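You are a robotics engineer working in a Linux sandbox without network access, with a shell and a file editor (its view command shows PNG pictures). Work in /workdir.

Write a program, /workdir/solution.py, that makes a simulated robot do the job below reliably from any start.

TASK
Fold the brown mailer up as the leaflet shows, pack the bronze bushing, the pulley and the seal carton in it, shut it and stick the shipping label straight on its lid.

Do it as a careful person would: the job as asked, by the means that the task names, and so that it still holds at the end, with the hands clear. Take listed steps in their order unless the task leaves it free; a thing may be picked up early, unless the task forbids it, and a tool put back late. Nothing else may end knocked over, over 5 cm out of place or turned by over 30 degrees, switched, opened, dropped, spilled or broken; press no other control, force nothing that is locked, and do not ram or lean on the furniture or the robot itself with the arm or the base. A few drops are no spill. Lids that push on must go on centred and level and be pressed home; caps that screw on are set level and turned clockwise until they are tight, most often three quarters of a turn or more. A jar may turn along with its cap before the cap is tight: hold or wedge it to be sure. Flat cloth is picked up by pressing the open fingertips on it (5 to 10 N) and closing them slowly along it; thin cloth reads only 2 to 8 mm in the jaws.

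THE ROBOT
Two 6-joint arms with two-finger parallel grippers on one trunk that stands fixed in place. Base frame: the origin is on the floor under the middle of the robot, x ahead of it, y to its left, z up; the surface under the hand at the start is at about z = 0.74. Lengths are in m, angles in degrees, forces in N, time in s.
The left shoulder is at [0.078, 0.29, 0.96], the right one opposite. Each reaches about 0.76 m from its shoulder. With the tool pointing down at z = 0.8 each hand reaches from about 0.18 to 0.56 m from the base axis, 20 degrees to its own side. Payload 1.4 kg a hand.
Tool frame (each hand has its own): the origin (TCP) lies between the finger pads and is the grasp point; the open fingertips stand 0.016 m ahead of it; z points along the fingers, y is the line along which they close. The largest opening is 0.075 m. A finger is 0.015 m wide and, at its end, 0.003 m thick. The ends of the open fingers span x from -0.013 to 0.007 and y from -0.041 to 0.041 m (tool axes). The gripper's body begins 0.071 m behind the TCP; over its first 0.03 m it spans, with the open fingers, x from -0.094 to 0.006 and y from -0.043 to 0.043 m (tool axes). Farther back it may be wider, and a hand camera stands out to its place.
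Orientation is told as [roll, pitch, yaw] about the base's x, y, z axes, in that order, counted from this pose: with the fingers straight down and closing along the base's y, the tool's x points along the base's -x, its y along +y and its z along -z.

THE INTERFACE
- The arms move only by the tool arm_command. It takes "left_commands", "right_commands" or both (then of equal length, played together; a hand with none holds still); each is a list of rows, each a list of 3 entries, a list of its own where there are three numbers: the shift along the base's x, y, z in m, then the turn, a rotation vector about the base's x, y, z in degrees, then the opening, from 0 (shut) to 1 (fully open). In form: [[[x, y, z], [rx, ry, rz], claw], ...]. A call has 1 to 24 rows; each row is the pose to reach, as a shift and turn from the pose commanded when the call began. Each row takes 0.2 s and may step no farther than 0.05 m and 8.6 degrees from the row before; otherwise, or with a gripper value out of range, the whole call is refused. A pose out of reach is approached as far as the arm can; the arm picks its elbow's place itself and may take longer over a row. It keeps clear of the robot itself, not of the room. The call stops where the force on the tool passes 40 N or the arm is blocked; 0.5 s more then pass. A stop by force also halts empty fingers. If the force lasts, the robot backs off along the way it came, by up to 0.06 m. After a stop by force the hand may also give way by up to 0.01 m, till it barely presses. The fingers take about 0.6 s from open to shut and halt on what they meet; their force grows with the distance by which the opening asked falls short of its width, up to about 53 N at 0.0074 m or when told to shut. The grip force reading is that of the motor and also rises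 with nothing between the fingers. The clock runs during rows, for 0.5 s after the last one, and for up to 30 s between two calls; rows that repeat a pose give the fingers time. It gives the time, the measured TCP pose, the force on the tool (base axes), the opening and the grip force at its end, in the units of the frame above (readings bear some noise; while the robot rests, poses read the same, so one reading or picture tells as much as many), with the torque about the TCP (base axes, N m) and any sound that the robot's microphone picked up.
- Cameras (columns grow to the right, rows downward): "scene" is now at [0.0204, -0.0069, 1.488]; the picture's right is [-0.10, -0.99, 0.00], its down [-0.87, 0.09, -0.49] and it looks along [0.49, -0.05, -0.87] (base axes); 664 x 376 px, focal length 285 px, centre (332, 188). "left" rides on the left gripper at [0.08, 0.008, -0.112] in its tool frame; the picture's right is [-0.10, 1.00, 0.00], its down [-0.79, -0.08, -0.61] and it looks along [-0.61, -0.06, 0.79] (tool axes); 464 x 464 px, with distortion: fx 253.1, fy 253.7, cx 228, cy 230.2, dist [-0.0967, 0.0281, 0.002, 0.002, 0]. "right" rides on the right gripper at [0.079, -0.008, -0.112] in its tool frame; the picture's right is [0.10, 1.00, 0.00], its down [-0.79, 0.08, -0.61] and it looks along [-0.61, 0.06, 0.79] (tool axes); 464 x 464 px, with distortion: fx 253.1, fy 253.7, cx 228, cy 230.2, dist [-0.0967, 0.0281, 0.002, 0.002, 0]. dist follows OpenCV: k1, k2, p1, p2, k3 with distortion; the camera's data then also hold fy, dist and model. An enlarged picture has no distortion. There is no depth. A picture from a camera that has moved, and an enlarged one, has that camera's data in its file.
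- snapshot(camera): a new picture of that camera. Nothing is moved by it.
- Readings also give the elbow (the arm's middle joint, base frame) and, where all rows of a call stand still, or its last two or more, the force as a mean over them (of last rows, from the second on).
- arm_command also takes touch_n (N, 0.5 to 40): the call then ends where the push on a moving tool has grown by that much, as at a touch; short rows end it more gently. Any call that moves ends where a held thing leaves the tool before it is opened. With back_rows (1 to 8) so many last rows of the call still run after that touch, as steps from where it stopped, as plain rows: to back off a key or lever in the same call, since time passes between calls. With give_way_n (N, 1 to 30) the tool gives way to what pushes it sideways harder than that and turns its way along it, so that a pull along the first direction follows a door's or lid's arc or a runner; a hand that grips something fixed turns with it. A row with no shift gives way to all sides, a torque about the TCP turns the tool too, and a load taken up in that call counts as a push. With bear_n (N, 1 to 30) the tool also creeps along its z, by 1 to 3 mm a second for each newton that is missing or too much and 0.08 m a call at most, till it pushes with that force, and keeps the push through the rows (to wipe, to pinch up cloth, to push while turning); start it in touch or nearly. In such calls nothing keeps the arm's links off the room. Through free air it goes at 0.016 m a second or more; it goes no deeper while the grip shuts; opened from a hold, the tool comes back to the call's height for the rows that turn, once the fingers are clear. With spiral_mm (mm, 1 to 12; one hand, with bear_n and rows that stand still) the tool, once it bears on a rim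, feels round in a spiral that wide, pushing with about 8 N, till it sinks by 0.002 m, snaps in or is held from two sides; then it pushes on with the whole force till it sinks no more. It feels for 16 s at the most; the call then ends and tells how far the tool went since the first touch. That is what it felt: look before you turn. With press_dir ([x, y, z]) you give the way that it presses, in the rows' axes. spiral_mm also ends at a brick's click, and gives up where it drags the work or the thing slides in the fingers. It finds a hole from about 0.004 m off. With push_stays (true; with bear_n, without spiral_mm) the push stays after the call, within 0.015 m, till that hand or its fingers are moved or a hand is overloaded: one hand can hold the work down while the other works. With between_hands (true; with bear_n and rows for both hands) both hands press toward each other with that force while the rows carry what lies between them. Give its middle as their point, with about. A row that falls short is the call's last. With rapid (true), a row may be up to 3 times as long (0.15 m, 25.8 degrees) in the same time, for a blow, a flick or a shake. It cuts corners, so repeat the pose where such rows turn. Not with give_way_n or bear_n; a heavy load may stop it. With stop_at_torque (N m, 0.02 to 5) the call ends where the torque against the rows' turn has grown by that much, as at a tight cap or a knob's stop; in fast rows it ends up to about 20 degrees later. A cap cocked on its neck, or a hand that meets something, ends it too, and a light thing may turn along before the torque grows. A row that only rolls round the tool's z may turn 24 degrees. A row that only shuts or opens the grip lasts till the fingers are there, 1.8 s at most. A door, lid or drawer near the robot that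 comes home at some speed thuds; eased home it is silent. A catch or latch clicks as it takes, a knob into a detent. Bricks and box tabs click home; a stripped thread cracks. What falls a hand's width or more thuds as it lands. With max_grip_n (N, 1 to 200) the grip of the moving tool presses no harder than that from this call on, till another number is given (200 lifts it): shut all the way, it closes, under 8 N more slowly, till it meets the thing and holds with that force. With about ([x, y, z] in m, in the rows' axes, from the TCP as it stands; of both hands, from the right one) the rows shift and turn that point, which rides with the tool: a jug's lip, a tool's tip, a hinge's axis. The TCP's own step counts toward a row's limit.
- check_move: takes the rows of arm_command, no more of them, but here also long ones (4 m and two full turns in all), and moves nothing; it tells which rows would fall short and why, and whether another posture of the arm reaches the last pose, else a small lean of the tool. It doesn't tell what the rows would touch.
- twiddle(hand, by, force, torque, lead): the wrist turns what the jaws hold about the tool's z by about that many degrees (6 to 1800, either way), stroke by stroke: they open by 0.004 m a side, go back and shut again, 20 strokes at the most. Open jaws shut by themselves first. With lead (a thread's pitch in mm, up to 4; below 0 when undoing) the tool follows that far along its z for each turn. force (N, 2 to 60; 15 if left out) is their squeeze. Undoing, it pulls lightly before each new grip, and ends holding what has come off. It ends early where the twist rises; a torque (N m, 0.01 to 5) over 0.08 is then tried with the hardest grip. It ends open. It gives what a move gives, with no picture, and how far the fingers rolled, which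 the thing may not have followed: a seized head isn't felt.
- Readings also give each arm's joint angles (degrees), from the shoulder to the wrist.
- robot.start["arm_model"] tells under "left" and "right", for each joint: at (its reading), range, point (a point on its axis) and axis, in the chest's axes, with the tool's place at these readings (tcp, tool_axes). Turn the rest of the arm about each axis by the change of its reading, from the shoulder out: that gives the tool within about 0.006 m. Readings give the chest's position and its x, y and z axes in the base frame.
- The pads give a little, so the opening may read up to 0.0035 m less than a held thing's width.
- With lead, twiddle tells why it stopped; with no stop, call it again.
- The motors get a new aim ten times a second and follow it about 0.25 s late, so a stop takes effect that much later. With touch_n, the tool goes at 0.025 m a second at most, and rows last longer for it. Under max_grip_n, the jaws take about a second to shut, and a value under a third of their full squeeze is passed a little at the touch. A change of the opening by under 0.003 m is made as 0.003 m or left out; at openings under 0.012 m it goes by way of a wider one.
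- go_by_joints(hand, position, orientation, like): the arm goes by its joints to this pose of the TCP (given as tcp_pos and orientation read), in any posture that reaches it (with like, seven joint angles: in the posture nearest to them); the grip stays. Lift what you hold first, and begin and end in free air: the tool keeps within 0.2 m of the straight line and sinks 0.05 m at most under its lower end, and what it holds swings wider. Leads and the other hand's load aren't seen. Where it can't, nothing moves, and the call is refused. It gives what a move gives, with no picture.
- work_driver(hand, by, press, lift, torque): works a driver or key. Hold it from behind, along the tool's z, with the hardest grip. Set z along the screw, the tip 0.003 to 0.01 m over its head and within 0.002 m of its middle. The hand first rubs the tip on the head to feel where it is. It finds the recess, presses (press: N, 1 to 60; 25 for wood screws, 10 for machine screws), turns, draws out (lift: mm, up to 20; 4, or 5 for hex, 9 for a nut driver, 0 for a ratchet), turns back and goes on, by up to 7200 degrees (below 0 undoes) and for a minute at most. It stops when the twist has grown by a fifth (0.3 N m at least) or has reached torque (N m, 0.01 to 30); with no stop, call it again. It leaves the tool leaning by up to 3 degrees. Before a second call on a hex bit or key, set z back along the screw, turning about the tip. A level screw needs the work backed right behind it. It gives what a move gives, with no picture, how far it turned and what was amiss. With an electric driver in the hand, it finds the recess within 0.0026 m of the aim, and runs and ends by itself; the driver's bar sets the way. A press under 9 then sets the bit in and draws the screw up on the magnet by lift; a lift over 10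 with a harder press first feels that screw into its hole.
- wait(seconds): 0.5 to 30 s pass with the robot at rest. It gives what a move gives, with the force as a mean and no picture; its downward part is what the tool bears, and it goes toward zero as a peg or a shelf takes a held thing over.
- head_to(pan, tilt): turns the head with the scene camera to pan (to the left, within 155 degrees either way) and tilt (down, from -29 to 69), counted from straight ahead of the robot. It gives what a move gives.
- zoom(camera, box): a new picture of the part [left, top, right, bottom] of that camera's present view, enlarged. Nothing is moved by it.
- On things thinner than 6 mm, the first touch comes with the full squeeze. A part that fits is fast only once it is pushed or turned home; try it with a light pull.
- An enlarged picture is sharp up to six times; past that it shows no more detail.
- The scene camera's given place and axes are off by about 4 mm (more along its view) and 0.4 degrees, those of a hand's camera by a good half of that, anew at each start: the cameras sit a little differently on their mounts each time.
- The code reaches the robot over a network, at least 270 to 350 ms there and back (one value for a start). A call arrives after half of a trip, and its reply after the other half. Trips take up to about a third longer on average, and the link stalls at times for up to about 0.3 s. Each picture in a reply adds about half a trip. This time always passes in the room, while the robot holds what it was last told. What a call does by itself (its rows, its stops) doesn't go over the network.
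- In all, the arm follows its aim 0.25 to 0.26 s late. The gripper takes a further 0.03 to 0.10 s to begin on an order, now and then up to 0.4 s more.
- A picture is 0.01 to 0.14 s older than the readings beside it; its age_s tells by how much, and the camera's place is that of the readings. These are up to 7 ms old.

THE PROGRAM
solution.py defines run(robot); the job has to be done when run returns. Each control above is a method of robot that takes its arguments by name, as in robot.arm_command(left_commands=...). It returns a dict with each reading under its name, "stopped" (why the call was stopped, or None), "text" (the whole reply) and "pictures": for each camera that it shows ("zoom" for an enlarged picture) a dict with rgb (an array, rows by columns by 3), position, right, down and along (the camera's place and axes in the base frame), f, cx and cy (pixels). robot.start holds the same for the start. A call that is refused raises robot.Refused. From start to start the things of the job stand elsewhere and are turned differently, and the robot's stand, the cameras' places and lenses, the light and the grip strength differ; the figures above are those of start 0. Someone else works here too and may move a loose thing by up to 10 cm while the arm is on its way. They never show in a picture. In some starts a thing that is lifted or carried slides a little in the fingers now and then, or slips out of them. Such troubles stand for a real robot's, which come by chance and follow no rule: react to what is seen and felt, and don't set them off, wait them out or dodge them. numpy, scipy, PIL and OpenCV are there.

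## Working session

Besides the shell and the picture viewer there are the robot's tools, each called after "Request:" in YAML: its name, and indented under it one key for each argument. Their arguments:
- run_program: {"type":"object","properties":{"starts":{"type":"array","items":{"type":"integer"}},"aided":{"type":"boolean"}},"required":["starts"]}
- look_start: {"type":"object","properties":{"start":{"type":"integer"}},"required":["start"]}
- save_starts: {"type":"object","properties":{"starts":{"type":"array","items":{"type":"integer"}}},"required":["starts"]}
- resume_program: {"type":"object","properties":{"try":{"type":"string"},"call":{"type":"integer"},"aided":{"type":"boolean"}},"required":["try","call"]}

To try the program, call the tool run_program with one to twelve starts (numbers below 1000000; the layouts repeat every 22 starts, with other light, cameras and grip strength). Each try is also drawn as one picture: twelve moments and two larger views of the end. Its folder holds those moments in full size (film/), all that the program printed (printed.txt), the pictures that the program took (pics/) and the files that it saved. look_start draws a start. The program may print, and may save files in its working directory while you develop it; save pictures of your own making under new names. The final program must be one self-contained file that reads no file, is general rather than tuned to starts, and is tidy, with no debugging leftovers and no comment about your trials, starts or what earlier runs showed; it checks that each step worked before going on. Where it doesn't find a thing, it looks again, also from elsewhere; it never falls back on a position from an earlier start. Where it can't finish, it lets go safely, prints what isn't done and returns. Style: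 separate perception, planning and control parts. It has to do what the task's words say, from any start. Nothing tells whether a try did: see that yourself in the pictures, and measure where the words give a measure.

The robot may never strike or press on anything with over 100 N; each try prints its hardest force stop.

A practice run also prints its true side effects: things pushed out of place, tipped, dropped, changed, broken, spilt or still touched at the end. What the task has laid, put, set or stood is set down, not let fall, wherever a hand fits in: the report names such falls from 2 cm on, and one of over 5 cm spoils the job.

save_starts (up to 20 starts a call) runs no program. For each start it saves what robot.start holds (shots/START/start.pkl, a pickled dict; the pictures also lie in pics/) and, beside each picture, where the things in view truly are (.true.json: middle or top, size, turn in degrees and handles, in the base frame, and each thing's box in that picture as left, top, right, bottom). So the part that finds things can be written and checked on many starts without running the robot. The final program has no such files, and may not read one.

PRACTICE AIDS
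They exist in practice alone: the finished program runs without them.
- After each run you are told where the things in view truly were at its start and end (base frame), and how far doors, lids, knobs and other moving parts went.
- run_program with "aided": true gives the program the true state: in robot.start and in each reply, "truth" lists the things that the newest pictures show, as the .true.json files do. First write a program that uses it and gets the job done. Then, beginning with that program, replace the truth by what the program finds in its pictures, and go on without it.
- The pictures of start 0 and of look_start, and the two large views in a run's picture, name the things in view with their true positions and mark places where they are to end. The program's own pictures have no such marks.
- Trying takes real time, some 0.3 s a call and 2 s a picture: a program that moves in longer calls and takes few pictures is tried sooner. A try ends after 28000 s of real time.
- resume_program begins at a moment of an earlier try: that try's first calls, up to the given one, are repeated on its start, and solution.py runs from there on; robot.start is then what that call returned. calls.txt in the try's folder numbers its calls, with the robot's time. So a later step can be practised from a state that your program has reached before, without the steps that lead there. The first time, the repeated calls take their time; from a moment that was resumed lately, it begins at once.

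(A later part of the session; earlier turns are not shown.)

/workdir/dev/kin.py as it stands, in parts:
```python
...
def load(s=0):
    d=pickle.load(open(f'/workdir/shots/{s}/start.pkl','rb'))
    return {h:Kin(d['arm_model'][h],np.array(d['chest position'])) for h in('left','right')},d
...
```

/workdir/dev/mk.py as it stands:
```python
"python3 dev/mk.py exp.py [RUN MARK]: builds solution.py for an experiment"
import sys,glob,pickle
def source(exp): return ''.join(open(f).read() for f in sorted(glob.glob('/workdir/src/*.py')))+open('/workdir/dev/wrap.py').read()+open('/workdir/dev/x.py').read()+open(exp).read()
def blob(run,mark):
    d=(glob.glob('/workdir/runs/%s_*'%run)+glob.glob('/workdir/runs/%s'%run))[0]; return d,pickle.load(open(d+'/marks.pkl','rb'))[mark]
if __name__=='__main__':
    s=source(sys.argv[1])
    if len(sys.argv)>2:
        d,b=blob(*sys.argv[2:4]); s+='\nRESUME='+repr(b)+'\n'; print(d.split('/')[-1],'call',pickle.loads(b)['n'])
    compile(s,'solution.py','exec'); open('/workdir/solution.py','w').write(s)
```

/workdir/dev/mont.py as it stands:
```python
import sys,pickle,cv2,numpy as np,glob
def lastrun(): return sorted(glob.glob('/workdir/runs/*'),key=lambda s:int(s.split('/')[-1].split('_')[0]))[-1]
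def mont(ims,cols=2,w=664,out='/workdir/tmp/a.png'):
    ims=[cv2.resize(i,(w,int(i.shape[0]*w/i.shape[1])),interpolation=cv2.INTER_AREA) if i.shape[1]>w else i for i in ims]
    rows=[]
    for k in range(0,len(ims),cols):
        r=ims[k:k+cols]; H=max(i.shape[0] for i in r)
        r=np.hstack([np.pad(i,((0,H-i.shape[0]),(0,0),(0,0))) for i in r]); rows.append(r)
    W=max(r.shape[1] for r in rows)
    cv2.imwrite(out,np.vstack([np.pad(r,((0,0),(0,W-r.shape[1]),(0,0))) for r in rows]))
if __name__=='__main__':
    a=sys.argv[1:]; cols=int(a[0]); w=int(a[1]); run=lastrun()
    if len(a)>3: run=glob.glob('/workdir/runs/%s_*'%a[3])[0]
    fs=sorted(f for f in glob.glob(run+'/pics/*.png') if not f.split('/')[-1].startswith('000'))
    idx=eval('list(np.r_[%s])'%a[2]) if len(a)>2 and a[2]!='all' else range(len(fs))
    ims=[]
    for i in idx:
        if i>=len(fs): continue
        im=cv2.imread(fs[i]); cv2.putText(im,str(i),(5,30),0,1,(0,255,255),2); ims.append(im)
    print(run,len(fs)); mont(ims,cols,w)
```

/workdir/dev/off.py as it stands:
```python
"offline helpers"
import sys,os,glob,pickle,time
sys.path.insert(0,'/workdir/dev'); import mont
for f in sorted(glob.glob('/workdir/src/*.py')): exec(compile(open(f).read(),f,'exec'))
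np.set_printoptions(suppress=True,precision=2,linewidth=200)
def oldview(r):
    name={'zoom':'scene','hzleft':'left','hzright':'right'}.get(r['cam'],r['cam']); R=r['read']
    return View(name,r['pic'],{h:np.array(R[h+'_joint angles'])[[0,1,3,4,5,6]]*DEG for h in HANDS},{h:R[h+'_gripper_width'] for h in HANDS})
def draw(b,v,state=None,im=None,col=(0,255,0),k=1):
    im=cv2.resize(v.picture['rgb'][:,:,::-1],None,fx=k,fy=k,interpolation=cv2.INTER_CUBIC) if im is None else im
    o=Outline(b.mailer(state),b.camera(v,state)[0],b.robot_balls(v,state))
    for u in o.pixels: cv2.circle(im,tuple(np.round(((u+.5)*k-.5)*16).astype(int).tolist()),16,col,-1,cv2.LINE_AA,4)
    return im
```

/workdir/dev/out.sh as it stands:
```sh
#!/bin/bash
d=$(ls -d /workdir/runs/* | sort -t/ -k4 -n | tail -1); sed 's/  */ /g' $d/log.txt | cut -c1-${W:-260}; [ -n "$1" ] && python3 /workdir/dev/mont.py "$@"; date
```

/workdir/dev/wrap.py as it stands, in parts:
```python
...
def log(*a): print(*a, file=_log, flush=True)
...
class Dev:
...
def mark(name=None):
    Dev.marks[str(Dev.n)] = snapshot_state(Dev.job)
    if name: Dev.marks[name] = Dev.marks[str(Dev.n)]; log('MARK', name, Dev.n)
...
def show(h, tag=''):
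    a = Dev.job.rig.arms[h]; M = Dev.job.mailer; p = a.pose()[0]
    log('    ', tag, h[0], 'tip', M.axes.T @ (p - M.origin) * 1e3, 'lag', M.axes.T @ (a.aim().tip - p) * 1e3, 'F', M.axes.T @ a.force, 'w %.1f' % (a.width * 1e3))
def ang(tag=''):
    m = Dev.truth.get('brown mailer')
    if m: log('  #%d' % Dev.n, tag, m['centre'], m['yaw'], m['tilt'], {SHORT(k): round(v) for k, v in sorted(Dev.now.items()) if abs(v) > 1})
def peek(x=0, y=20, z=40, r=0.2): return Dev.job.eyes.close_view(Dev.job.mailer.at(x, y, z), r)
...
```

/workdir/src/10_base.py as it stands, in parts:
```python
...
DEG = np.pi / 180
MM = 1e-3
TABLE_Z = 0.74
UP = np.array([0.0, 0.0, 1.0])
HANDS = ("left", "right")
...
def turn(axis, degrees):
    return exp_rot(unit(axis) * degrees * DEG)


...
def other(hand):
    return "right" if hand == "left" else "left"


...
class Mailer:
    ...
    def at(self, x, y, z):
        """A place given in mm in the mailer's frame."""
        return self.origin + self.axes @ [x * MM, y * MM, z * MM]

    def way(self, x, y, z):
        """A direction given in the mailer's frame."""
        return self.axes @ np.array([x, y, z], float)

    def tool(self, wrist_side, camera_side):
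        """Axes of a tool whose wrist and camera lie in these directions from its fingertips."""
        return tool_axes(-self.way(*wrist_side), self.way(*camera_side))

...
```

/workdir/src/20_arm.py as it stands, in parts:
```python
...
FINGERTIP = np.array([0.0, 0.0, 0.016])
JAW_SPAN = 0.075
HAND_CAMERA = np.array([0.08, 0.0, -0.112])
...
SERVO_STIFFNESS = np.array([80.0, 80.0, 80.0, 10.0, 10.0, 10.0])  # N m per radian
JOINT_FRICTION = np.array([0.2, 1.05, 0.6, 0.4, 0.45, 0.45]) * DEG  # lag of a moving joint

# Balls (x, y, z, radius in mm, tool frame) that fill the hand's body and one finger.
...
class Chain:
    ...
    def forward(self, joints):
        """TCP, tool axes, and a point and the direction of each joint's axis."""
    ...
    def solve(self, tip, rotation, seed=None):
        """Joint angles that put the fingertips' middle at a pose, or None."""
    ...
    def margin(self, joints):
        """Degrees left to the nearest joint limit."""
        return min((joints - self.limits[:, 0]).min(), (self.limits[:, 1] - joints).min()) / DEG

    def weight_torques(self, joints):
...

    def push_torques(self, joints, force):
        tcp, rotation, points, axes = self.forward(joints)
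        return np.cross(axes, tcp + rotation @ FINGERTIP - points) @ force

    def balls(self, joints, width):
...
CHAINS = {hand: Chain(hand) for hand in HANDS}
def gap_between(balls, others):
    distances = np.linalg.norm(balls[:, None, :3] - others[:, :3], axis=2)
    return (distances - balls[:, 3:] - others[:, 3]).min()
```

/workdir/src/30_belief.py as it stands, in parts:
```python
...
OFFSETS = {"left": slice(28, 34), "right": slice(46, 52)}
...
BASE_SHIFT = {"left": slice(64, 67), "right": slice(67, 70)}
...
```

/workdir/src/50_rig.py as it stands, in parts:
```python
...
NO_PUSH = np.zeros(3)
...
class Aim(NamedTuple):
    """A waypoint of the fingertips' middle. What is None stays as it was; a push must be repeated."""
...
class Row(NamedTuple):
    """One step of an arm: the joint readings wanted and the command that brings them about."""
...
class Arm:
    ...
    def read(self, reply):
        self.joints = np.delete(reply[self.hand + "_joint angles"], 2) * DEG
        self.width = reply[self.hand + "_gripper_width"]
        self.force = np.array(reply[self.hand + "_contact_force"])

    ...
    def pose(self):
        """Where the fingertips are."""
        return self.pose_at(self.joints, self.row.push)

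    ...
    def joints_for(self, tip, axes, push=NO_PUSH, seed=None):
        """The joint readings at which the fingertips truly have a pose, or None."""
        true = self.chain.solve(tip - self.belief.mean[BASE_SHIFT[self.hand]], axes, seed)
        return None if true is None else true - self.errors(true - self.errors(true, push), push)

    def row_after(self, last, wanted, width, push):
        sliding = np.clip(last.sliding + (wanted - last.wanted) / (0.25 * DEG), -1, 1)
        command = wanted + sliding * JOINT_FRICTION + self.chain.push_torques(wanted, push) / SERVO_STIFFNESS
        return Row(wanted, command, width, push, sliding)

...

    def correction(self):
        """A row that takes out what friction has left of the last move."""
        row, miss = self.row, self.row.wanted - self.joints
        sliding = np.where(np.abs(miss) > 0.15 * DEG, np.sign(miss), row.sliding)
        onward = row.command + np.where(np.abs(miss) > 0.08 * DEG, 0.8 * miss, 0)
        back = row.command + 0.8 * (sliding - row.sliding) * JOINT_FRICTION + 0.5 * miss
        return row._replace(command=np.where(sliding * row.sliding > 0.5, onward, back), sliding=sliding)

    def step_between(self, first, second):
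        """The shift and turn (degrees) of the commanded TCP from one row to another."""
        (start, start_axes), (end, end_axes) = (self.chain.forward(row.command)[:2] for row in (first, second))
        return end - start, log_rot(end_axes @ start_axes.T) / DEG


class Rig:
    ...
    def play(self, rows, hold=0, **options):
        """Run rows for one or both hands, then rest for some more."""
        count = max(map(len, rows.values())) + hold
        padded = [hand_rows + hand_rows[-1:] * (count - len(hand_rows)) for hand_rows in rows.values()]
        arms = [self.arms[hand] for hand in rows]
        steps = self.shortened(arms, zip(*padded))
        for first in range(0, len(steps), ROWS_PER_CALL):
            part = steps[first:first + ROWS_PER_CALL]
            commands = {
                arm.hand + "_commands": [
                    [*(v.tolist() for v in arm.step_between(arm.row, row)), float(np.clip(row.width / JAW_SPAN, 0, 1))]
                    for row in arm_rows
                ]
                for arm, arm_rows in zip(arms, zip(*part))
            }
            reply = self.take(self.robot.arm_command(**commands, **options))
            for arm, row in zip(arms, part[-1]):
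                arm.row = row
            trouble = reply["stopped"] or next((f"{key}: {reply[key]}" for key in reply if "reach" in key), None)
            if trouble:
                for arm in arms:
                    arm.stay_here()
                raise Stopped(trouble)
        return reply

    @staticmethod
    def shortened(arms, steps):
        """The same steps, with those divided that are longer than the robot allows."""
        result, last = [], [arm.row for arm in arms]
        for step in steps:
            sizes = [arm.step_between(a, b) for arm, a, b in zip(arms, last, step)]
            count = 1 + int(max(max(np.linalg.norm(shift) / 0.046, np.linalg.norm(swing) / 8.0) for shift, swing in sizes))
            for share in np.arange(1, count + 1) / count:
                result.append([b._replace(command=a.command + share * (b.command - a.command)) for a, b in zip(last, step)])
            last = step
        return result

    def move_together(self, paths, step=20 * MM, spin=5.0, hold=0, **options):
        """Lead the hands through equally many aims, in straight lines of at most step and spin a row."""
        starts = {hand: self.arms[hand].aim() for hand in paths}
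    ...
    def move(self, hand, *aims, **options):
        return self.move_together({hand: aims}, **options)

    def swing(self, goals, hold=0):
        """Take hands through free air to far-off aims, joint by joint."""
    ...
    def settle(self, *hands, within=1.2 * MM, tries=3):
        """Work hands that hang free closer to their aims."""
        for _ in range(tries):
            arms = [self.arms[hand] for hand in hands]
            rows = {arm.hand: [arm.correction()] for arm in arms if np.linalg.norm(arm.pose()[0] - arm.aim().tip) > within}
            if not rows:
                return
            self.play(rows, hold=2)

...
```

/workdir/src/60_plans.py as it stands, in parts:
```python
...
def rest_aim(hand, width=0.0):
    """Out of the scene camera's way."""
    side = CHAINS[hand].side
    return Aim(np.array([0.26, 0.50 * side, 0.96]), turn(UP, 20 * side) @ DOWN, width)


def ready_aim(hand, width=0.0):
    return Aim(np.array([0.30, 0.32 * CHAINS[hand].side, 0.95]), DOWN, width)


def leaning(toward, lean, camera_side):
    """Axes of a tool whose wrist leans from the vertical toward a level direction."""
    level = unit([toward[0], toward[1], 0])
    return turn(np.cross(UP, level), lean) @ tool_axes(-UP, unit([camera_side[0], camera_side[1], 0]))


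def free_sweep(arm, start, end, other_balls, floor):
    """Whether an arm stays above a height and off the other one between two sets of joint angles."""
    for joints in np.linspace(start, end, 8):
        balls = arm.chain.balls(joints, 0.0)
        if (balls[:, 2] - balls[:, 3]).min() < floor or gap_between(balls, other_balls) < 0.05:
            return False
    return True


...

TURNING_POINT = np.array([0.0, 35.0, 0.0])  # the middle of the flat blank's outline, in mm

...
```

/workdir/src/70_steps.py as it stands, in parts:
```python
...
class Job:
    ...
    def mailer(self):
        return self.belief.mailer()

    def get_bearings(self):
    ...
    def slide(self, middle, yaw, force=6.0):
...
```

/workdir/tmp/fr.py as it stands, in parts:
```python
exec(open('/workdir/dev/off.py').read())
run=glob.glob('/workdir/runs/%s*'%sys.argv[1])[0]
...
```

```bash
cd /workdir && python3 - <<'E'
s=open('src/20_arm.py').read()
s=s.replace('''JOINT_FRICTION = np.array([0.2, 1.05, 0.6, 0.4, 0.45, 0.45]) * DEG  # lag of a moving joint
''','''JOINT_FRICTION = np.array([0.2, 1.0, 0.7, 0.45, 0.5, 0.5]) * DEG  # lag of a moving joint
LOAD_FRICTION = np.array([0, 0, 0, 0.4, 0.3, 0]) * DEG  # more lag for each N m that it bears
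WRIST_DELAY = np.array([0, 0, 0, 0.6, 0.6, 0.6])  # rows by which a joint trails the shoulder
''')
s=s.replace('''    def push_torques(self, joints, force):
        tcp, rotation, points, axes = self.forward(joints)
        return np.cross(axes, tcp + rotation @ FINGERTIP - points) @ force
''','''    def tip_slopes(self, joints):
        """The fingertips' shift for each joint's turn, one row a joint."""
        tcp, rotation, points, axes = self.forward(joints)
        return np.cross(axes, tcp + rotation @ FINGERTIP - points)

    def push_torques(self, joints, force):
        return self.tip_slopes(joints) @ force

    def friction(self, joints):
        return JOINT_FRICTION + LOAD_FRICTION * np.abs(self.weight_torques(joints))
''')
open('src/20_arm.py','w').write(s)
s=open('src/50_rig.py').read()
s=s.replace("command = wanted + sliding * JOINT_FRICTION + self.chain.push_torques(wanted, push) / SERVO_STIFFNESS","command = wanted + sliding * self.chain.friction(wanted) + self.chain.push_torques(wanted, push) / SERVO_STIFFNESS")
a=s.index("    def correction(self):"); b=s.index("    def step_between")
s=s[:a]+'''    def miss(self):
        """From the fingertips to their aim, along the tool's axes."""
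        tip, axes = self.pose()
        return (self.aim().tip - tip) @ axes

    def correction(self):
        """A row that takes out, with the wrist, what the sticking of the joints has left across the tool."""
        row, change = self.row, np.zeros(6)
        slopes = self.chain.tip_slopes(self.joints)[3:5] @ self.pose()[1][:, :2]
        change[3:5] = np.linalg.solve(slopes @ slopes.T + 1e-4 * np.eye(2), slopes @ self.miss()[:2])
        moved = np.abs(change) > 0.15 * DEG
        onward = moved & (change * row.sliding > 0)
        command = np.where(onward, row.command + change, row.command)
        command = np.where(moved & ~onward, self.joints + change + np.sign(change) * self.chain.friction(self.joints), command)
        return row._replace(command=command, sliding=np.where(moved, np.sign(change), row.sliding))

'''+s[b:]
s=s.replace('''        padded = [hand_rows + hand_rows[-1:] * (count - len(hand_rows)) for hand_rows in rows.values()]
''','''        padded = [self.led(hand_rows + hand_rows[-1:] * (count - len(hand_rows))) for hand_rows in rows.values()]
''')
s=s.replace('''    @staticmethod
    def shortened''','''    @staticmethod
    def led(rows):
        """The same rows with the slow wrist joints commanded a little early."""
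        return [a._replace(command=a.command + WRIST_DELAY * (b.wanted - a.wanted)) for a, b in zip(rows, rows[1:] + rows[-1:])]

    @staticmethod
    def shortened''')
s=s.replace("for arm in arms if np.linalg.norm(arm.pose()[0] - arm.aim().tip) > within}","for arm in arms if np.linalg.norm(arm.miss()[:2]) > within}")
s=s.replace("self.play(rows, hold=2)","self.play(rows, hold=1)")
open('src/50_rig.py','w').write(s)
s=open('src/60_plans.py').read()
a=s.index("def free_sweep"); b=s.index("TURNING_POINT =")
s=s[:a]+'''def free_sweep(arm, start, end, other_balls):
    """Whether an arm keeps off the other one and off whatever may stand on the table between two postures."""
    for joints in np.linspace(start, end, 8):
        balls = arm.chain.balls(joints, 0.0)
        floor = TABLE_Z + np.where(balls[:, 1] < -0.04, 0.11, 0.05)
        if (balls[:, 2] - balls[:, 3] < floor).any() or balls[:, 0].max() > 0.64 or gap_between(balls, other_balls) < 0.05:
            return False
    return True


def calibration_aims(arm, other_arm, mailer, count):
    """Poses from which a hand's camera sees the flat blank, with the joints set as differently as may be."""
    random, options = np.random.default_rng(0), []
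    other_balls = other_arm.chain.balls(other_arm.joints, other_arm.width)
    for _ in range(400):
        axes = leaning(random.normal(size=2), random.uniform(0, 55), random.normal(size=2))
        gaze = axes @ [-0.61, 0, 0.79]
        tip = mailer.at(0, 25, 0) - random.uniform(0.22, 0.36) * gaze + axes @ (FINGERTIP - HAND_CAMERA)
        joints = arm.joints_for(tip, axes) if gaze[2] < -0.6 and tip[2] > TABLE_Z + 0.06 else None
        if joints is not None and arm.chain.margin(joints) > 8 and free_sweep(arm, arm.joints, joints, other_balls):
            options.append((joints, Aim(tip, axes)))
    visited, aims = [arm.joints], []
    while options and len(aims) < count:
        novelty = [min(np.linalg.norm((joints - seen) * [1, 1, 1, 1, 1.5, 0.5]) for seen in visited) for joints, _ in options]
        joints, aim = options.pop(int(np.argmax(novelty)))
        if free_sweep(arm, visited[-1], joints, other_balls):
            visited.append(joints)
            aims.append(aim)
    return aims


'''+s[b:]
open('src/60_plans.py','w').write(s)
E
cat > dev/fake.py <<'E'
"offline robot: exec after off.py"
class FakeRobot:
    def __init__(s,st=5): s.start=pickle.load(open('/workdir/shots/%d/start.pkl'%st,'rb'))
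def fake_job(st=5,place=None):
    job=Job(FakeRobot(st))
    if place is not None: job.belief.mean[[0,1,5]]=place[0],place[1],place[2]*DEG
    return job
def put(arm,aim):
    q=arm.joints_for(aim.tip,aim.axes); arm.joints=q; arm.width=aim.width or 0; arm.row=Row(q,q,arm.width,NO_PUSH,np.zeros(6))
E
cat > tmp/t3.py <<'E'
exec(open('/workdir/dev/off.py').read()); exec(open('/workdir/dev/fake.py').read())
for pl in [(.353,.16,-91),(.532,.1,131),(.494,-.153,26),(.545,.02,80),(.338,0,-105)]:
    job=fake_job(5,pl)
    for h in HANDS:
        put(job.rig.arms[h],ready_aim(h)); put(job.rig.arms[other(h)],rest_aim(other(h))); t=time.time()
        A=calibration_aims(job.rig.arms[h],job.rig.arms[other(h)],job.mailer,6)
        print(pl,h,round(time.time()-t,1),*[np.round(job.rig.arms[h].joints_for(a.tip,a.axes)/DEG).astype(int) for a in A])
E
python3 tmp/t3.py
```

```text
(0.353, 0.16, -91) left 2.0 [  49   17  147   -6  132 -107] [ 39 -25 152  26  90  82] [ 51  43 101  58 132 -22] [   0   -2  140   21   75 -107] [  6  30  83  73  57 102] [ 42  26 101  55 101 107]
(0.353, 0.16, -91) right 2.5 [ 73  71  32  76 138 -79] [ 64  18 125  -5 119 -98] [33 40 92 34 37 61] [ 64  49  71  43 100  84] [ 45  50  62  55  82 -89] [56 72 25 79 87 33]
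(0.532, 0.1, 131) left 2.3 [ 6 64 54 70 42 68] [  8  19 133  -2  51  53] [ 21  60  46  73  90 -97] [ 38  29 118   7 119 -41] [ 42  45  66  62 103 100] [ 11  26 105  26  79 -96]
(0.532, 0.1, 131) right 2.6 [46 75 13 78 93 96] [  56   57   60   44  135 -104] [28 53 58 57 53 68] [ 39  28 100  22 102 -74] [ 40  53  54  63  94 -22] [46 52 65 43 95 67]
(0.494, -0.153, 26) left 2.7 [55 58 36 78 94 56] [42 33 94 19 70 95] [ 44  37  82  31 101 -98] [ 33  48  58  65  79 -43] [ 59  39  78  36  99 100] [44 50 52 64 75 62]
(0.494, -0.153, 26) right 2.1 [ 36  -1 143   4 124 -79] [ 38  46  59  74  97 105] [-2 33 86 60 42 83] [  11   44   61   71   88 -107] [ 27  23 104  37  87  84] [  9  38  75  76  77 -23]
(0.545, 0.02, 80) left 2.4 [17 75 31 74 54 87] [ 37  61  46  66 110 -95] [ 18  22 129  -8  56  63] [38 49 64 62 95 48] [ 19  30  99  27  82 -89] [ 41  19 110  23  91  84]
(0.545, 0.02, 80) right 2.5 [  51   45   82   29  134 -110] [ 41  63  44  61  97 105] [18 52 70 50 48 36] [ 32  37  88  27  74 107] [40 48 55 75 98 -2] [ 46  65  47  59 121 -82]
(0.338, 0, -105) left 2.1 [ 41   0 161 -27  71  82] [ 21  34 109  33  40  70] [  34   -2  140    7   89 -100] [43 55 60 76 81 63] [ 57  26  95  55 119 -75] [ 67   6 126  23 102 107]
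(0.338, 0, -105) right 2.0 [  65   17  134    2  131 -106] [ 61  61  60  79 124 -39] [ 53  39  72  68  89 107] [ 16  16 113  47  40  71] [ 30  41  72  71  84 -94] [ 70  23 102  63 115  29]
```

```bash
cd /workdir && cat > dev/x.py <<'E'
def finger_aim(place, axes, width, side):
    "middle of the fingertips when the finger on the given side has its pad's tip at a place"
    return place - axes[:, 1] * np.sign(axes[:, 1] @ side) * width / 2
def reach_to(job, hand, tip, axes, width=0.0, up=0.08):
    job.rig.swing({hand: Aim(tip + up * UP, axes, width)})
def press(job, hand, tip, axes, force, up=0.08):
    rig = job.rig
    reach_to(job, hand, tip, axes, None if False else 0.0, up); rig.move(hand, Aim(tip + 6 * MM * UP), hold=2); rig.settle(hand)
    rig.move(hand, Aim(tip), Aim(push=-force * UP), step=3 * MM, hold=1)
def let_go(job, hand, up=0.08, away=None):
    aim = job.rig.arms[hand].aim(); job.rig.move(hand, Aim(), Aim(aim.tip + (up * UP if away is None else away)))
def pinch_lift(job, hand, hinge, out, length, cam, tilt=42, pitch=0, grip=12, force=22, gap=7):
    rig, M = job.rig, job.mailer; o = M.way(*out, 0); axis = np.cross(o, UP); w0 = min(JAW_SPAN, (length + 2 * gap) * MM)
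    place = M.at(*hinge, 2.8) - o * (w0 - length * MM) / 2
    base = leaning(M.way(*cam, 0), pitch, M.way(*cam, 0))
    def at(a, w, p, **k): R = turn(axis, a) @ base; return Aim(finger_aim(p, R, w, -o), R, **k)
    rig.swing({hand: at(-3, w0, place + 0.07 * UP, width=w0)})
    rig.move(hand, at(-3, w0, place + 0.006 * UP), hold=2); rig.settle(hand); show(hand, 'hover')
    down = -force * UP
    rig.move(hand, at(-3, w0, place), Aim(push=down), step=3 * MM, hold=1); show(hand, 'pressed')
    rig.move(hand, Aim(width=0.02, push=down), hold=6, max_grip_n=grip); w = rig.arms[hand].width; place = place + o * (w0 - w) / 2; show(hand, 'pinched')
    rig.move(hand, *[at(a, w, place, push=down) for a in np.linspace(0, tilt, 8)], spin=4, hold=2); ang('lifted'); show(hand)
    peek(hinge[0], hinge[1], 20, 0.12)
    rig.move(hand, Aim(width=JAW_SPAN, push=down), hold=1, max_grip_n=200)
    rig.move(hand, at(tilt, w, place + 0.01 * UP), at(10, w, place + 0.07 * UP)); ang('rest')
E
cat > dev/e3.py <<'E'
def exp(job):
    job.get_bearings(); ang(); mark('cal')
    b=job.belief
    for h in HANDS: log(b.mean[OFFSETS[h]]/DEG,b.mean[BASE_SHIFT[h]]/MM)
    Dev.trace=True
    job.slide(np.array([0.39,0.10]),0); mark('s1')
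    Dev.trace=False
    if abs(job.mailer.yaw)>5: job.slide(np.array([0.39,0.10]),0); ang()
    mark('side')
    pinch_lift(job,'left',(0,214.2),(0,1),57.6,(-1,0)); job.rig.swing({'left':rest_aim('left')}); peek(0,150,20,0.15); ang(); mark('tuck')
E
python3 dev/mk.py dev/e3.py
```

```text
(no output)
```

Request:
run_program:
  starts: [5]
  aided: true

```text
start 5: the program ran to its end; ended at 182 s after 66 calls; force stops 0; side effects: none; picture: runs/025_start5/film.png
truly, at the start (base frame, m): brown mailer middle [0.353, 0.16, 0.741], turned -91.0 degrees; bronze bushing middle [0.293, 0.471, 0.749], turned 61.0 degrees; brown mailer inside top [0.357, 0.16, 0.743], turned -91.0 degrees; pulley middle [0.457, 0.446, 0.748], turned 45.0 degrees; seal carton middle [0.604, 0.357, 0.748], turned 109.0 degrees; shipping label middle [0.375, -0.267, 0.815], turned -94.0 degrees; label feeder middle [0.423, -0.27, 0.777], turned -94.0 degrees; brown mailer left front ear middle [0.274, 0.275, 0.741], turned to -0.0 degrees (shut 90.0, open 0.0); brown mailer left outer wall middle [0.356, 0.285, 0.741], turned to -0.0 degrees (shut 90.0, open 0.0); brown mailer left wall top middle [0.357, 0.32, 0.741], turned to -0.0 degrees (shut 90.0, open 0.0); brown mailer left inner wall middle [0.358, 0.354, 0.741], turned to -0.0 degrees (shut 90.0, open 0.0); brown mailer front wall middle [0.27, 0.162, 0.741], turned to 0.0 degrees (shut 90.0, open 0.0); brown mailer left back ear middle [0.437, 0.271, 0.741], turned to 0.0 degrees (shut 90.0, open 0.0); brown mailer back wall middle [0.436, 0.158, 0.741], turned to -0.0 degrees (shut 90.0, open 0.0); brown mailer right front ear middle [0.269, 0.05, 0.741], turned to -0.0 degrees (shut 90.0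, open 0.0); brown mailer left lid wing middle [0.52, 0.261, 0.741], turned to 0.0 degrees (shut 90.0, open 0.0)
truly, at the end (base frame, m): brown mailer middle [0.36, 0.067, 0.742], turned -20.0 degrees; bronze bushing middle [0.293, 0.471, 0.749], turned 61.0 degrees; brown mailer inside top [0.361, 0.071, 0.743], turned -20.0 degrees; pulley middle [0.457, 0.446, 0.748], turned 45.0 degrees; seal carton middle [0.604, 0.357, 0.748], turned 109.0 degrees; shipping label middle [0.375, -0.267, 0.815], turned -94.0 degrees; label feeder middle [0.423, -0.27, 0.777], turned -94.0 degrees; brown mailer left lid wing middle [0.317, 0.258, 0.742], turned to 0.1 degrees (shut 90.0, open 0.0); brown mailer tuck flap middle [0.442, 0.294, 0.75], turned to 18.6 degrees (shut 90.0, open 0.0); brown mailer right front ear middle [0.438, -0.048, 0.742], turned to 0.0 degrees (shut 90.0, open 0.0); brown mailer front wall middle [0.332, -0.01, 0.742], turned to 0.0 degrees (shut 90.0, open 0.0); brown mailer left back ear middle [0.282, 0.183, 0.742], turned to 0.0 degrees (shut 90.0, open 0.0); brown mailer lid middle [0.416, 0.222, 0.742], turned to -0.0 degrees (shut 90.0, open 0.0); brown mailer left front ear middle [0.226, 0.029, 0.742], turned to 0.1 degrees (shut 90.0, open 0.0); brown mailer left inner wall middle [0.178, 0.134, 0.742], turned to -0.0 degrees (shut 90.0, open 0.0); brown mailer back wall middle [0.388, 0.146, 0.742], turned to -0.0 degrees (shut 90.0, open 0.0)
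truly, parts that move: brown mailer left front ear turns from 90 (shut) to 0 (open) degrees: -0 at the start, -0 to 0.1 on the way, 0.1 at the end; brown mailer left outer wall turns from 90 (shut) to 0 (open) degrees: -0 at the start, -0 to -0 on the way, -0 at the end; brown mailer left wall top turns from 90 (shut) to 0 (open) degrees: -0 at the start, -0 to -0 on the way, -0 at the end; brown mailer left inner wall turns from 90 (shut) to 0 (open) degrees: -0 at the start, -0 to -0 on the way, -0 at the end; brown mailer front wall turns from 90 (shut) to 0 (open) degrees: 0 at the start, 0 to 0 on the way, 0 at the end; brown mailer left back ear turns from 90 (shut) to 0 (open) degrees: 0 at the start, 0 to 0 on the way, 0 at the end; brown mailer back wall turns from 90 (shut) to 0 (open) degrees: -0 at the start, -0 to -0 on the way, -0 at the end; brown mailer right front ear turns from 90 (shut) to 0 (open) degrees: -0 at the start, -0 to -0 on the way, 0 at the end
```

```bash
cd /workdir && dev/out.sh 2 664 14:20
```

```text
 #4 pic1 scene fit 1.00 [356.7 167.2] -91.4 {}
 #8 pic2 left fit 0.98 [358.2 163.5] -91.4 {}
 #10 pic3 left fit 0.96 [359. 164.1] -91.4 {}
 #13 pic4 left fit 0.95 [359.9 162.4] -91.5 {}
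 #15 pic5 left fit 0.94 [361.2 162.9] -91.5 {}
 #18 pic6 left fit 0.93 [361.2 163.1] -91.5 {}
 #20 pic7 left fit 0.94 [361.1 163.2] -91.5 {}
 #26 pic8 right fit 0.97 [360.7 162.1] -91.5 {}
 #28 pic9 right fit 0.96 [361. 162.] -91.5 {}
 #31 pic10 right fit 0.94 [361.6 161.6] -91.4 {}
 #33 pic11 right fit 0.91 [361.5 162. ] -91.5 {}
 #35 pic12 right fit 0.91 [361.5 162.1] -91.5 {}
 #37 pic13 right fit 0.95 [361.5 162. ] -91.5 {}
 #40 [0.353, 0.16, 0.741] -91.0 0 {}
MARK cal 40
[-0.6 -0.7 0.4 -4. -1.3 -1.5] [-5.6 2.7 3.1]
[-0.2 -0.8 -0.1 -2.3 0.6 -0.6] [-1.4 3.4 0.2]
 #41 [0.353, 0.16, 0.741] -91.0 0 {}
 l tip [-66.7 103.3 101.5] lag [-4.9 1.5 1.3] F [ 0.3 -2.9 0.5] w 0.0
 r tip [ 72. -38.3 105. ] lag [-0.4 3.5 -2.2] F [ 3.7 -2.2 0.4] w 0.0
 #42 [0.353, 0.16, 0.741] -91.0 0 {}
 l tip [-67.3 99. 15.1] lag [-4.3 5.8 -0.3] F [ 0. -1.1 1.1] w 0.0
 r tip [ 71.8 -39. 13.4] lag [-0.2 4.2 1.4] F [-0.5 -0. 2. ] w 0.0
 #43 [0.353, 0.16, 0.741] -91.0 0 {}
 l tip [-67.2 99.8 4.3] lag [-4.4 5. -1.5] F [ 0.4 -1.1 9. ] w 0.0
 r tip [ 68.2 -36.2 6.8] lag [ 3.4 1.4 -4. ] F [ 1.1 -0.9 10. ] w 0.0
 #44 [0.346, 0.084, 0.742] -34.0 0 {}
 l tip [ -2.9 -34. 6. ] lag [-3.8 -9.3 -3.2] F [-1.3 5.2 6.2] w 0.0
 r tip [128.4 108.9 4.7] lag [ 0.8 -5.4 -1.9] F [ 3.4 -4.9 5.5] w 0.0
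 #45 [0.345, 0.084, 0.742] -34.0 0 {}
 l tip [ -5.8 -38.6 104.8] lag [-0.8 -4.7 -2. ] F [-0.3 -0.9 -1.5] w 0.0
 r tip [128.3 104.4 100.5] lag [ 1. -0.9 2.3] F [ 0.3 0.3 -1.5] w 0.0
 #46 [0.345, 0.084, 0.742] -34.0 0 {}
 l tip [-159. -66.8 209.2] lag [2.6 1.3 0.8] F [ 0. -0.7 -2. ] w 0.0
 r tip [482.1 -48.7 211.7] lag [ 1.4 -0.5 -1.7] F [0.2 3. 1.1] w 0.0
 #47 pic14 scene fit 0.90 [353.3 84.3] -34.2 {}
MARK s1 47
 #54 pic15 scene fit 0.93 [369.2 69.1] -19.8 {}
 #54 [0.361, 0.069, 0.742] -20.0 0 {}
MARK side 54
 hover l tip [ -0.8 243.1 4.6] lag [ 0.8 -0.2 2.3] F [0.7 0.2 1.4] w 71.2
 pressed l tip [ -1.1 242.8 3.4] lag [ 1.2 0.1 -2.5] F [ 0.4 -0.2 25.8] w 71.1
 pinched l tip [ -0.8 242.4 3.7] lag [ 0.8 0.5 -2.8] F [ 0.9 0.4 26.5] w 64.0
 #61 lifted [0.362, 0.072, 0.742] -20.0 0 {'tf': 44}
 l tip [ 0.4 238.4 24.4] lag [-0.4 -3.6 -0.2] F [-3.4 2.6 25.2] w 53.2
 #64 rest [0.36, 0.067, 0.742] -20.0 0 {'tf': 19}
 #66 [0.36, 0.067, 0.742] -20.0 0 {'tf': 19}
MARK tuck 66
calls 66 real 142 s
/workdir/runs/025_start5 18
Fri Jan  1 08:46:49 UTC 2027
```

View /workdir/tmp/a.png

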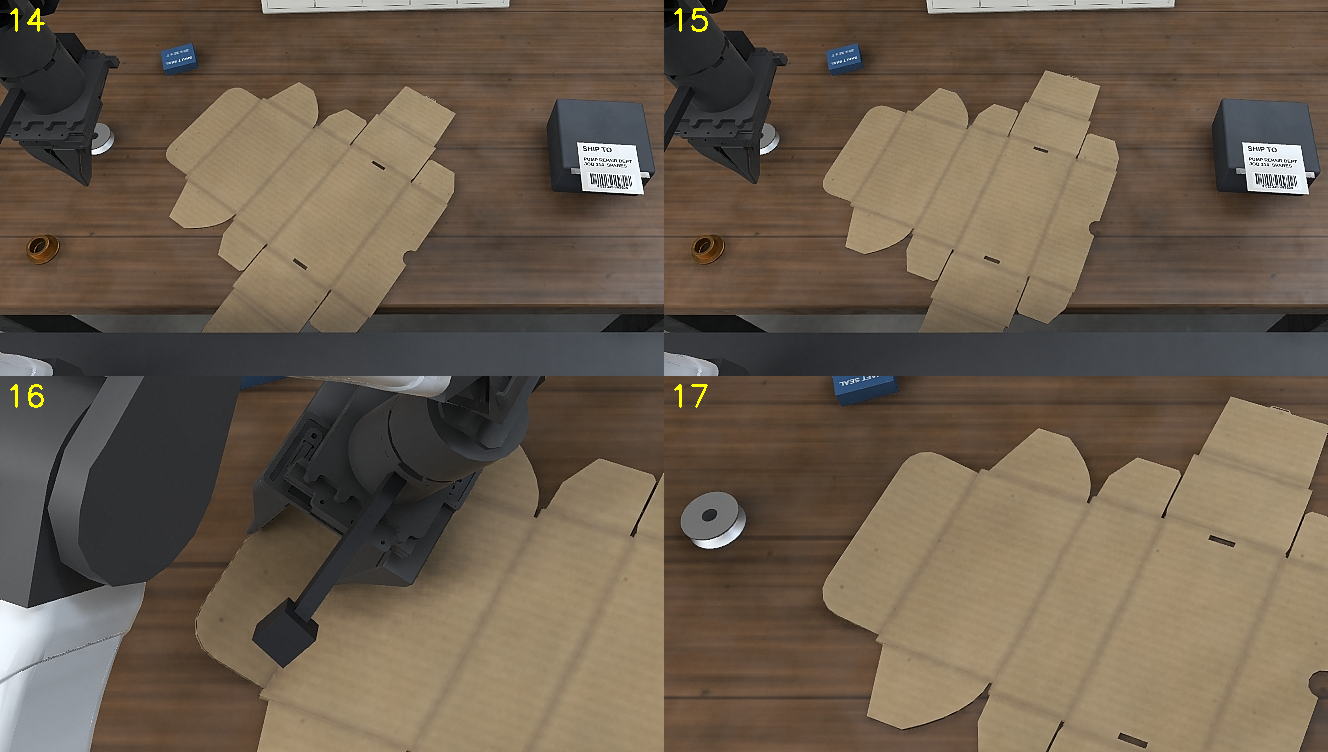

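```bash
cd /workdir && ls runs/025_start5/film; python3 - <<'E'
import cv2,glob,sys
sys.path.insert(0,'/workdir/dev'); import mont
fs=sorted(glob.glob('/workdir/runs/025_start5/film/*.png'))
print([ (f.split('/')[-1],cv2.imread(f).shape) for f in fs[-3:]])
mont.mont([cv2.imread(f) for f in (fs[7],fs[8],fs[-2],fs[-1])],2,700)
E
```

```text
00_0s.png
01_16s.png
02_30s.png
03_44s.png
04_60s.png
05_79s.png
06_92s.png
07_109s.png
08_128s.png
09_148s.png
10_169s.png
11_182s.png
[('09_148s.png', (400, 640, 3)), ('10_169s.png', (400, 640, 3)), ('11_182s.png', (400, 640, 3))]
```

View /workdir/tmp/a.png

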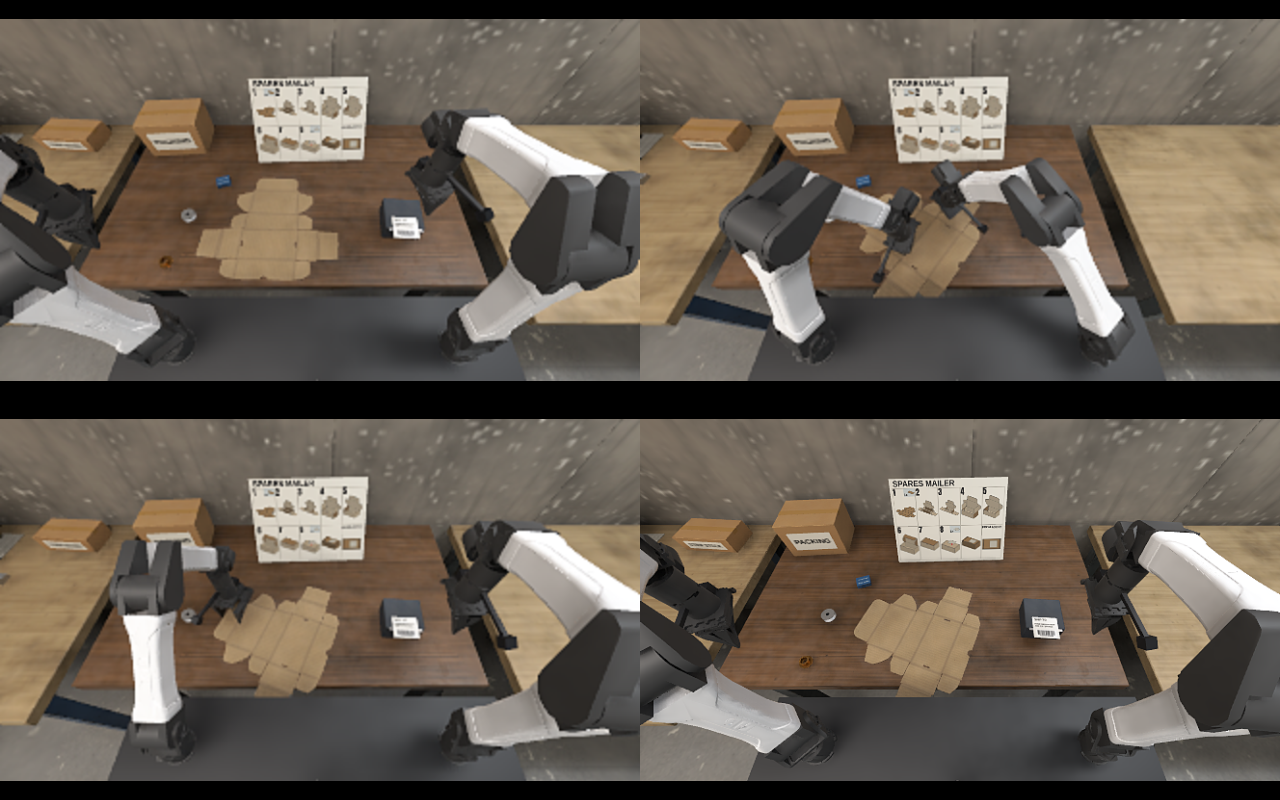

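```bash
cd /workdir && cat > dev/e4.py <<'E'
def exp(job):
    rig=job.rig; h='left'; rig.swing({h:ready_aim(h)})
    c=lambda:np.array(Dev.truth['brown mailer']['centre'])
    spot=job.mailer.at(0,40,2.8); sg=1
    X=np.array([1.,0,0]); Y=np.array([0,1.,0])
    for name,R,w,N in [('vert',leaning(X,0,-X),0,6),('vert',leaning(X,0,-X),0,14),('vert',leaning(X,0,-X),0,3),('cam25',leaning(-X,25,-X),0,6),('cam25',leaning(-X,25,-X),0,14),('side25',leaning(Y,25,-X),0,6),('pad15',leaning(Y,15,-X),0.04,6),('pad15',leaning(Y,15,-X),0.04,14)]:
        p=finger_aim(spot,R,w,Y) if w else spot
        rig.swing({h:Aim(p+0.05*UP,R,w)}); rig.move(h,Aim(p+0.006*UP),hold=1); rig.move(h,Aim(p),Aim(push=-N*UP),step=3*MM,hold=1)
        out=[]; cs=c()
        for d in (X,-X):
            c0=c(); t0=rig.arms[h].pose()[0]; f=-N*UP+0.65*N*d; p=p+0.05*d
            rig.move(h,Aim(push=f),Aim(p,push=f),step=8*MM,hold=1)
            out+=['tip',(rig.arms[h].pose()[0]-t0)[:2]*1e3,'card',(c()-c0)[:2]*1e3,'F',rig.arms[h].force]
        log(name,N,*out); rig.move(h,Aim(push=-N*UP),Aim(),Aim(p+0.05*UP)); spot=spot+c()-cs
E
python3 dev/mk.py dev/e4.py 025 cal
```

```text
025_start5 call 40
```

Request:
resume_program:
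  try: "025_start5"
  call: 40
  aided: true

```text
start 5: the program ran to its end; ended at 180 s after 31 calls; force stops 0; side effects: mp box back is still touched; picture: runs/026_start5/film.png
truly, at the start (base frame, m): brown mailer middle [0.353, 0.16, 0.741], turned -91.0 degrees; bronze bushing middle [0.293, 0.471, 0.749], turned 61.0 degrees; brown mailer inside top [0.357, 0.16, 0.743], turned -91.0 degrees; pulley middle [0.457, 0.446, 0.748], turned 45.0 degrees; seal carton middle [0.604, 0.357, 0.748], turned 109.0 degrees; shipping label middle [0.375, -0.267, 0.815], turned -94.0 degrees; label feeder middle [0.423, -0.27, 0.777], turned -94.0 degrees; brown mailer left front ear middle [0.274, 0.275, 0.741], turned to -0.0 degrees (shut 90.0, open 0.0); brown mailer left outer wall middle [0.356, 0.285, 0.741], turned to -0.0 degrees (shut 90.0, open 0.0); brown mailer left wall top middle [0.357, 0.32, 0.741], turned to -0.0 degrees (shut 90.0, open 0.0); brown mailer left inner wall middle [0.358, 0.354, 0.741], turned to -0.0 degrees (shut 90.0, open 0.0); brown mailer front wall middle [0.27, 0.162, 0.741], turned to 0.0 degrees (shut 90.0, open 0.0); brown mailer left back ear middle [0.437, 0.271, 0.741], turned to 0.0 degrees (shut 90.0, open 0.0); brown mailer back wall middle [0.436, 0.158, 0.741], turned to -0.0 degrees (shut 90.0, open 0.0); brown mailer right front ear middle [0.269, 0.05, 0.741], turned to -0.0 degrees (shut 90.0, open 0.0); brown mailer left lid wing middle [0.52, 0.261, 0.741], turned to 0.0 degrees (shut 90.0, open 0.0)
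truly, at the end (base frame, m): brown mailer middle [0.31, 0.158, 0.742], turned -92.0 degrees; bronze bushing middle [0.293, 0.471, 0.749], turned 61.0 degrees; brown mailer inside top [0.314, 0.158, 0.743], turned -92.0 degrees; pulley middle [0.457, 0.446, 0.748], turned 45.0 degrees; seal carton middle [0.604, 0.357, 0.748], turned 109.0 degrees; shipping label middle [0.375, -0.267, 0.815], turned -94.0 degrees; brown mailer back wall middle [0.393, 0.155, 0.741], turned to 0.0 degrees (shut 90.0, open 0.0); brown mailer lid middle [0.474, 0.153, 0.742], turned to 0.0 degrees (shut 90.0, open 0.0); brown mailer left back ear middle [0.395, 0.268, 0.742], turned to 0.1 degrees (shut 90.0, open 0.0); brown mailer right back ear middle [0.388, 0.043, 0.742], turned to 0.3 degrees (shut 90.0, open 0.0); brown mailer left outer wall middle [0.314, 0.283, 0.742], turned to 0.0 degrees (shut 90.0, open 0.0); brown mailer right outer wall middle [0.306, 0.033, 0.742], turned to 0.0 degrees (shut 90.0, open 0.0); brown mailer left lid wing middle [0.477, 0.258, 0.742], turned to 0.1 degrees (shut 90.0, open 0.0); brown mailer right lid wing middle [0.471, 0.048, 0.742], turned to 0.2 degrees (shut 90.0, open 0.0); brown mailer front wall middle [0.227, 0.16, 0.742], turned to 0.0 degrees (shut 90.0, open 0.0); brown mailer left wall top middle [0.315, 0.318, 0.742], turned to -0.0 degrees (shut 90.0, open 0.0)
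truly, parts that move: brown mailer left front ear turns from 90 (shut) to 0 (open) degrees: -0 at the start, -0 to -0 on the way, 0 at the end; brown mailer left outer wall turns from 90 (shut) to 0 (open) degrees: -0 at the start, -0 to -0 on the way, 0 at the end; brown mailer left wall top turns from 90 (shut) to 0 (open) degrees: -0 at the start, -0 to -0 on the way, -0 at the end; brown mailer left inner wall turns from 90 (shut) to 0 (open) degrees: -0 at the start, -0 to -0 on the way, -0 at the end; brown mailer front wall turns from 90 (shut) to 0 (open) degrees: 0 at the start, 0 to 0 on the way, 0 at the end; brown mailer left back ear turns from 90 (shut) to 0 (open) degrees: 0 at the start, 0 to 0.1 on the way, 0.1 at the end; brown mailer back wall turns from 90 (shut) to 0 (open) degrees: -0 at the start, -0 to -0 on the way, 0 at the end; brown mailer right front ear turns from 90 (shut) to 0 (open) degrees: -0 at the start, -0 to -0 on the way, 0 at the end
```

```bash
cd /workdir && dev/out.sh
```

```text
vert 6 tip [68.4 -2.8] card [49. -3.] F [-6.1 1.7 6.1] tip [-68.9 5.3] card [-55. 6.] F [ 6.2 -0.2 6.1]
vert 14 tip [102. -5.9] card [85. -8.] F [-7.1 0.5 11.8] tip [-116.1 5.8] card [-100. 6.] F [ 7.9 0.1 15.6]
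vert 3 tip [61.8 -2.7] card [20. -1.] F [-4.9 0.9 1.6] tip [-64.1 4.8] card [-35. 2.] F [ 2.4 0.5 -0.6]
cam25 6 tip [64.1 -3.1] card [41. -3.] F [-4. 0.7 5.5] tip [-59. 0.8] card [-43. 0.] F [ 4.5 -0.2 5.4]
 #70 EXTRA {'left hand out of reach, approached as far as the arm can': "row 8 (row 8: the arm would meet the robot's body; short by 0.003 m and 0.0 degrees)"}
 exp(job)
 ~~~^^^^^
 File "solution.py", line 1118, in exp
 rig.move(h,Aim(push=f),Aim(p,push=f),step=8*MM,hold=1)
 ~~~~~~~~^^^^^^^^^^^^^^^^^^^^^^^^^^^^^^^^^^^^^^^^^^^^^^
 File "solution.py", line 827, in move
 return self.move_together({hand: aims}, **options)
 ~~~~~~~~~~~~~~~~~~^^^^^^^^^^^^^^^^^^^^^^^^^
 File "solution.py", line 824, in move_together
 return self.play({hand: rows[hand][1:] for hand in paths}, hold, **options)
 ~~~~~~~~~^^^^^^^^^^^^^^^^^^^^^^^^^^^^^^^^^^^^^^^^^^^^^^^^^^^^^^^^^^^
 File "solution.py", line 1055, in play
 try: return _play(s, rows, hold, **o)
 ~~~~~^^^^^^^^^^^^^^^^^^^^
 File "solution.py", line 791, in play
 raise Stopped(trouble)
<run_path>.Stopped: left hand out of reach, approached as far as the arm can: row 8 (row 8: the arm would meet the robot's body; short by 0.003 m and 0.0 degrees)

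 #70 failed [0.31, 0.158, 0.742] -92.0 0 {}
calls 71 real 80 s
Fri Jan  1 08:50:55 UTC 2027
```

```bash
cd /workdir && cat > tmp/fr2.py <<'E'
exec(open('/workdir/dev/off.py').read())
run=glob.glob('/workdir/runs/%s*'%sys.argv[1])[0]
M=pickle.load(open(run+'/marks.pkl','rb')); ds=[pickle.loads(M[k]) for k in M if k.isdigit()]
h='left'; C=CHAINS[h]
for d in ds:
    r=Row(*d['rows'][h]); q=d['reads'][h][0]
    if np.abs(r.push).max()==0: continue
    tau=(r.command-q)*SERVO_STIFFNESS; S=C.tip_slopes(q); F=np.linalg.lstsq(S[:5],tau[:5],rcond=None)[0]
    print(d['n'],r.push,'want',np.round(r.wanted/DEG,1)[1:4],'q',np.round(q/DEG,1)[1:4],'cmd',np.round(r.command/DEG,1)[1:4],'tau',tau[1:4],'F',F,'S',S[1:4,[0,2]].ravel())
E
python3 tmp/fr2.py 026
```

```text
44 [ 0.  0. -6.] want [46.5 92.6 44.5] q [46.2 92.9 44.7] cmd [48.9 94.  42.1] tau [ 3.83  1.49 -0.45] F [ -0.03   0.1  -10.97] S [-0.2  -0.34 -0.37 -0.15 -0.24  0.06]
45 [ 3.9  0.  -6. ] want [55.7 74.4 53. ] q [55.7 73.7 50.3] cmd [57.8 73.4 46.2] tau [ 2.97 -0.36 -0.72] F [ 4.19  0.89 -8.47] S [-0.21 -0.41 -0.35 -0.19 -0.24  0.04]
46 [-3.9  0.  -6. ] want [46.5 92.6 44.9] q [46.2 93.  45.3] cmd [47.5 95.  47.7] tau [1.88 2.81 0.42] F [-5.11 -0.74 -3.63] S [-0.2  -0.34 -0.37 -0.14 -0.24  0.06]
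50 [  0.   0. -14.] want [45.3 94.9 43.4] q [45.1 95.1 43.6] cmd [49.7 97.1 38.4] tau [ 6.39  2.72 -0.92] F [ -0.37  -0.32 -18.9 ] S [-0.2  -0.33 -0.38 -0.15 -0.24  0.06]
51 [  9.1   0.  -14. ] want [54.3 77.2 51.1] q [54.4 75.8 42.1] cmd [57.8 75.9 34.7] tau [ 4.77  0.11 -1.29] F [  6.81   0.08 -13.67] S [-0.21 -0.43 -0.35 -0.22 -0.25  0.01]
52 [ -9.1   0.  -14. ] want [45.4 94.9 44.3] q [45.2 96.  46. ] cmd [49.1 99.5 51.2] tau [5.41 4.87 0.91] F [ -8.56  -0.43 -12.14] S [-0.2  -0.31 -0.38 -0.13 -0.23  0.07]
56 [ 0.  0. -3.] want [42.7 99.3 41.7] q [42.9 99.3 41.8] cmd [ 44.4 100.3  40.3] tau [ 2.05  1.37 -0.27] F [-1.15 -0.37 -6.08] S [-0.2  -0.32 -0.38 -0.14 -0.24  0.06]
57 [ 1.95  0.   -3.  ] want [51.2 82.6 49.5] q [51.2 82.6 47.2] cmd [52.7 81.8 46.3] tau [ 2.14 -1.14 -0.15] F [ 3.47  0.16 -6.05] S [-0.2  -0.38 -0.36 -0.17 -0.24  0.05]
58 [-1.95  0.   -3.  ] want [42.7 99.3 41.9] q [42.6 99.8 42.1] cmd [ 42.7 100.8  43.1] tau [0.09 1.42 0.17] F [-2.79 -0.23  0.48] S [-0.2  -0.31 -0.38 -0.14 -0.24  0.06]
62 [ 0.  0. -6.] want [ 25.6 132.6   3.1] q [ 24.8 132.9   4.2] cmd [ 27.9 134.1   4.2] tau [4.29 1.7  0.01] F [  2.56  -1.36 -16.19] S [-0.19 -0.3  -0.41 -0.19 -0.23 -0.04]
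63 [ 3.9  0.  -6. ] want [ 32.  120.8   7.3] q [ 32.5 120.2   5.7] cmd [ 34.  119.9   4.5] tau [ 2.07 -0.4  -0.21] F [ 4.56 -0.19 -7.97] S [-0.2  -0.36 -0.41 -0.22 -0.23 -0.06]
64 [-3.9  0.  -6. ] want [ 25.6 132.6   3.5] q [ 24.9 133.1   2.9] cmd [ 26.5 135.3   9.3] tau [2.18 3.02 1.11] F [-5.15 -0.08 -4.05] S [-0.2  -0.31 -0.41 -0.19 -0.23 -0.05]
68 [  0.   0. -14.] want [ 25.3 133.    3.4] q [ 24.8 133.1   3.6] cmd [ 29.3 135.6   6.9] tau [6.27 3.47 0.58] F [  1.75  -0.02 -21.82] S [-0.19 -0.3  -0.4  -0.19 -0.22 -0.04]
69 [  9.1   0.  -14. ] want [ 31.7 121.3   7. ] q [ 33.6 120.4  -0.2] cmd [ 34.9 120.1  -0.4] tau [ 1.83 -0.41 -0.03] F [ 4.14 -0.43 -6.83] S [-0.2  -0.38 -0.4  -0.24 -0.23 -0.08]
```

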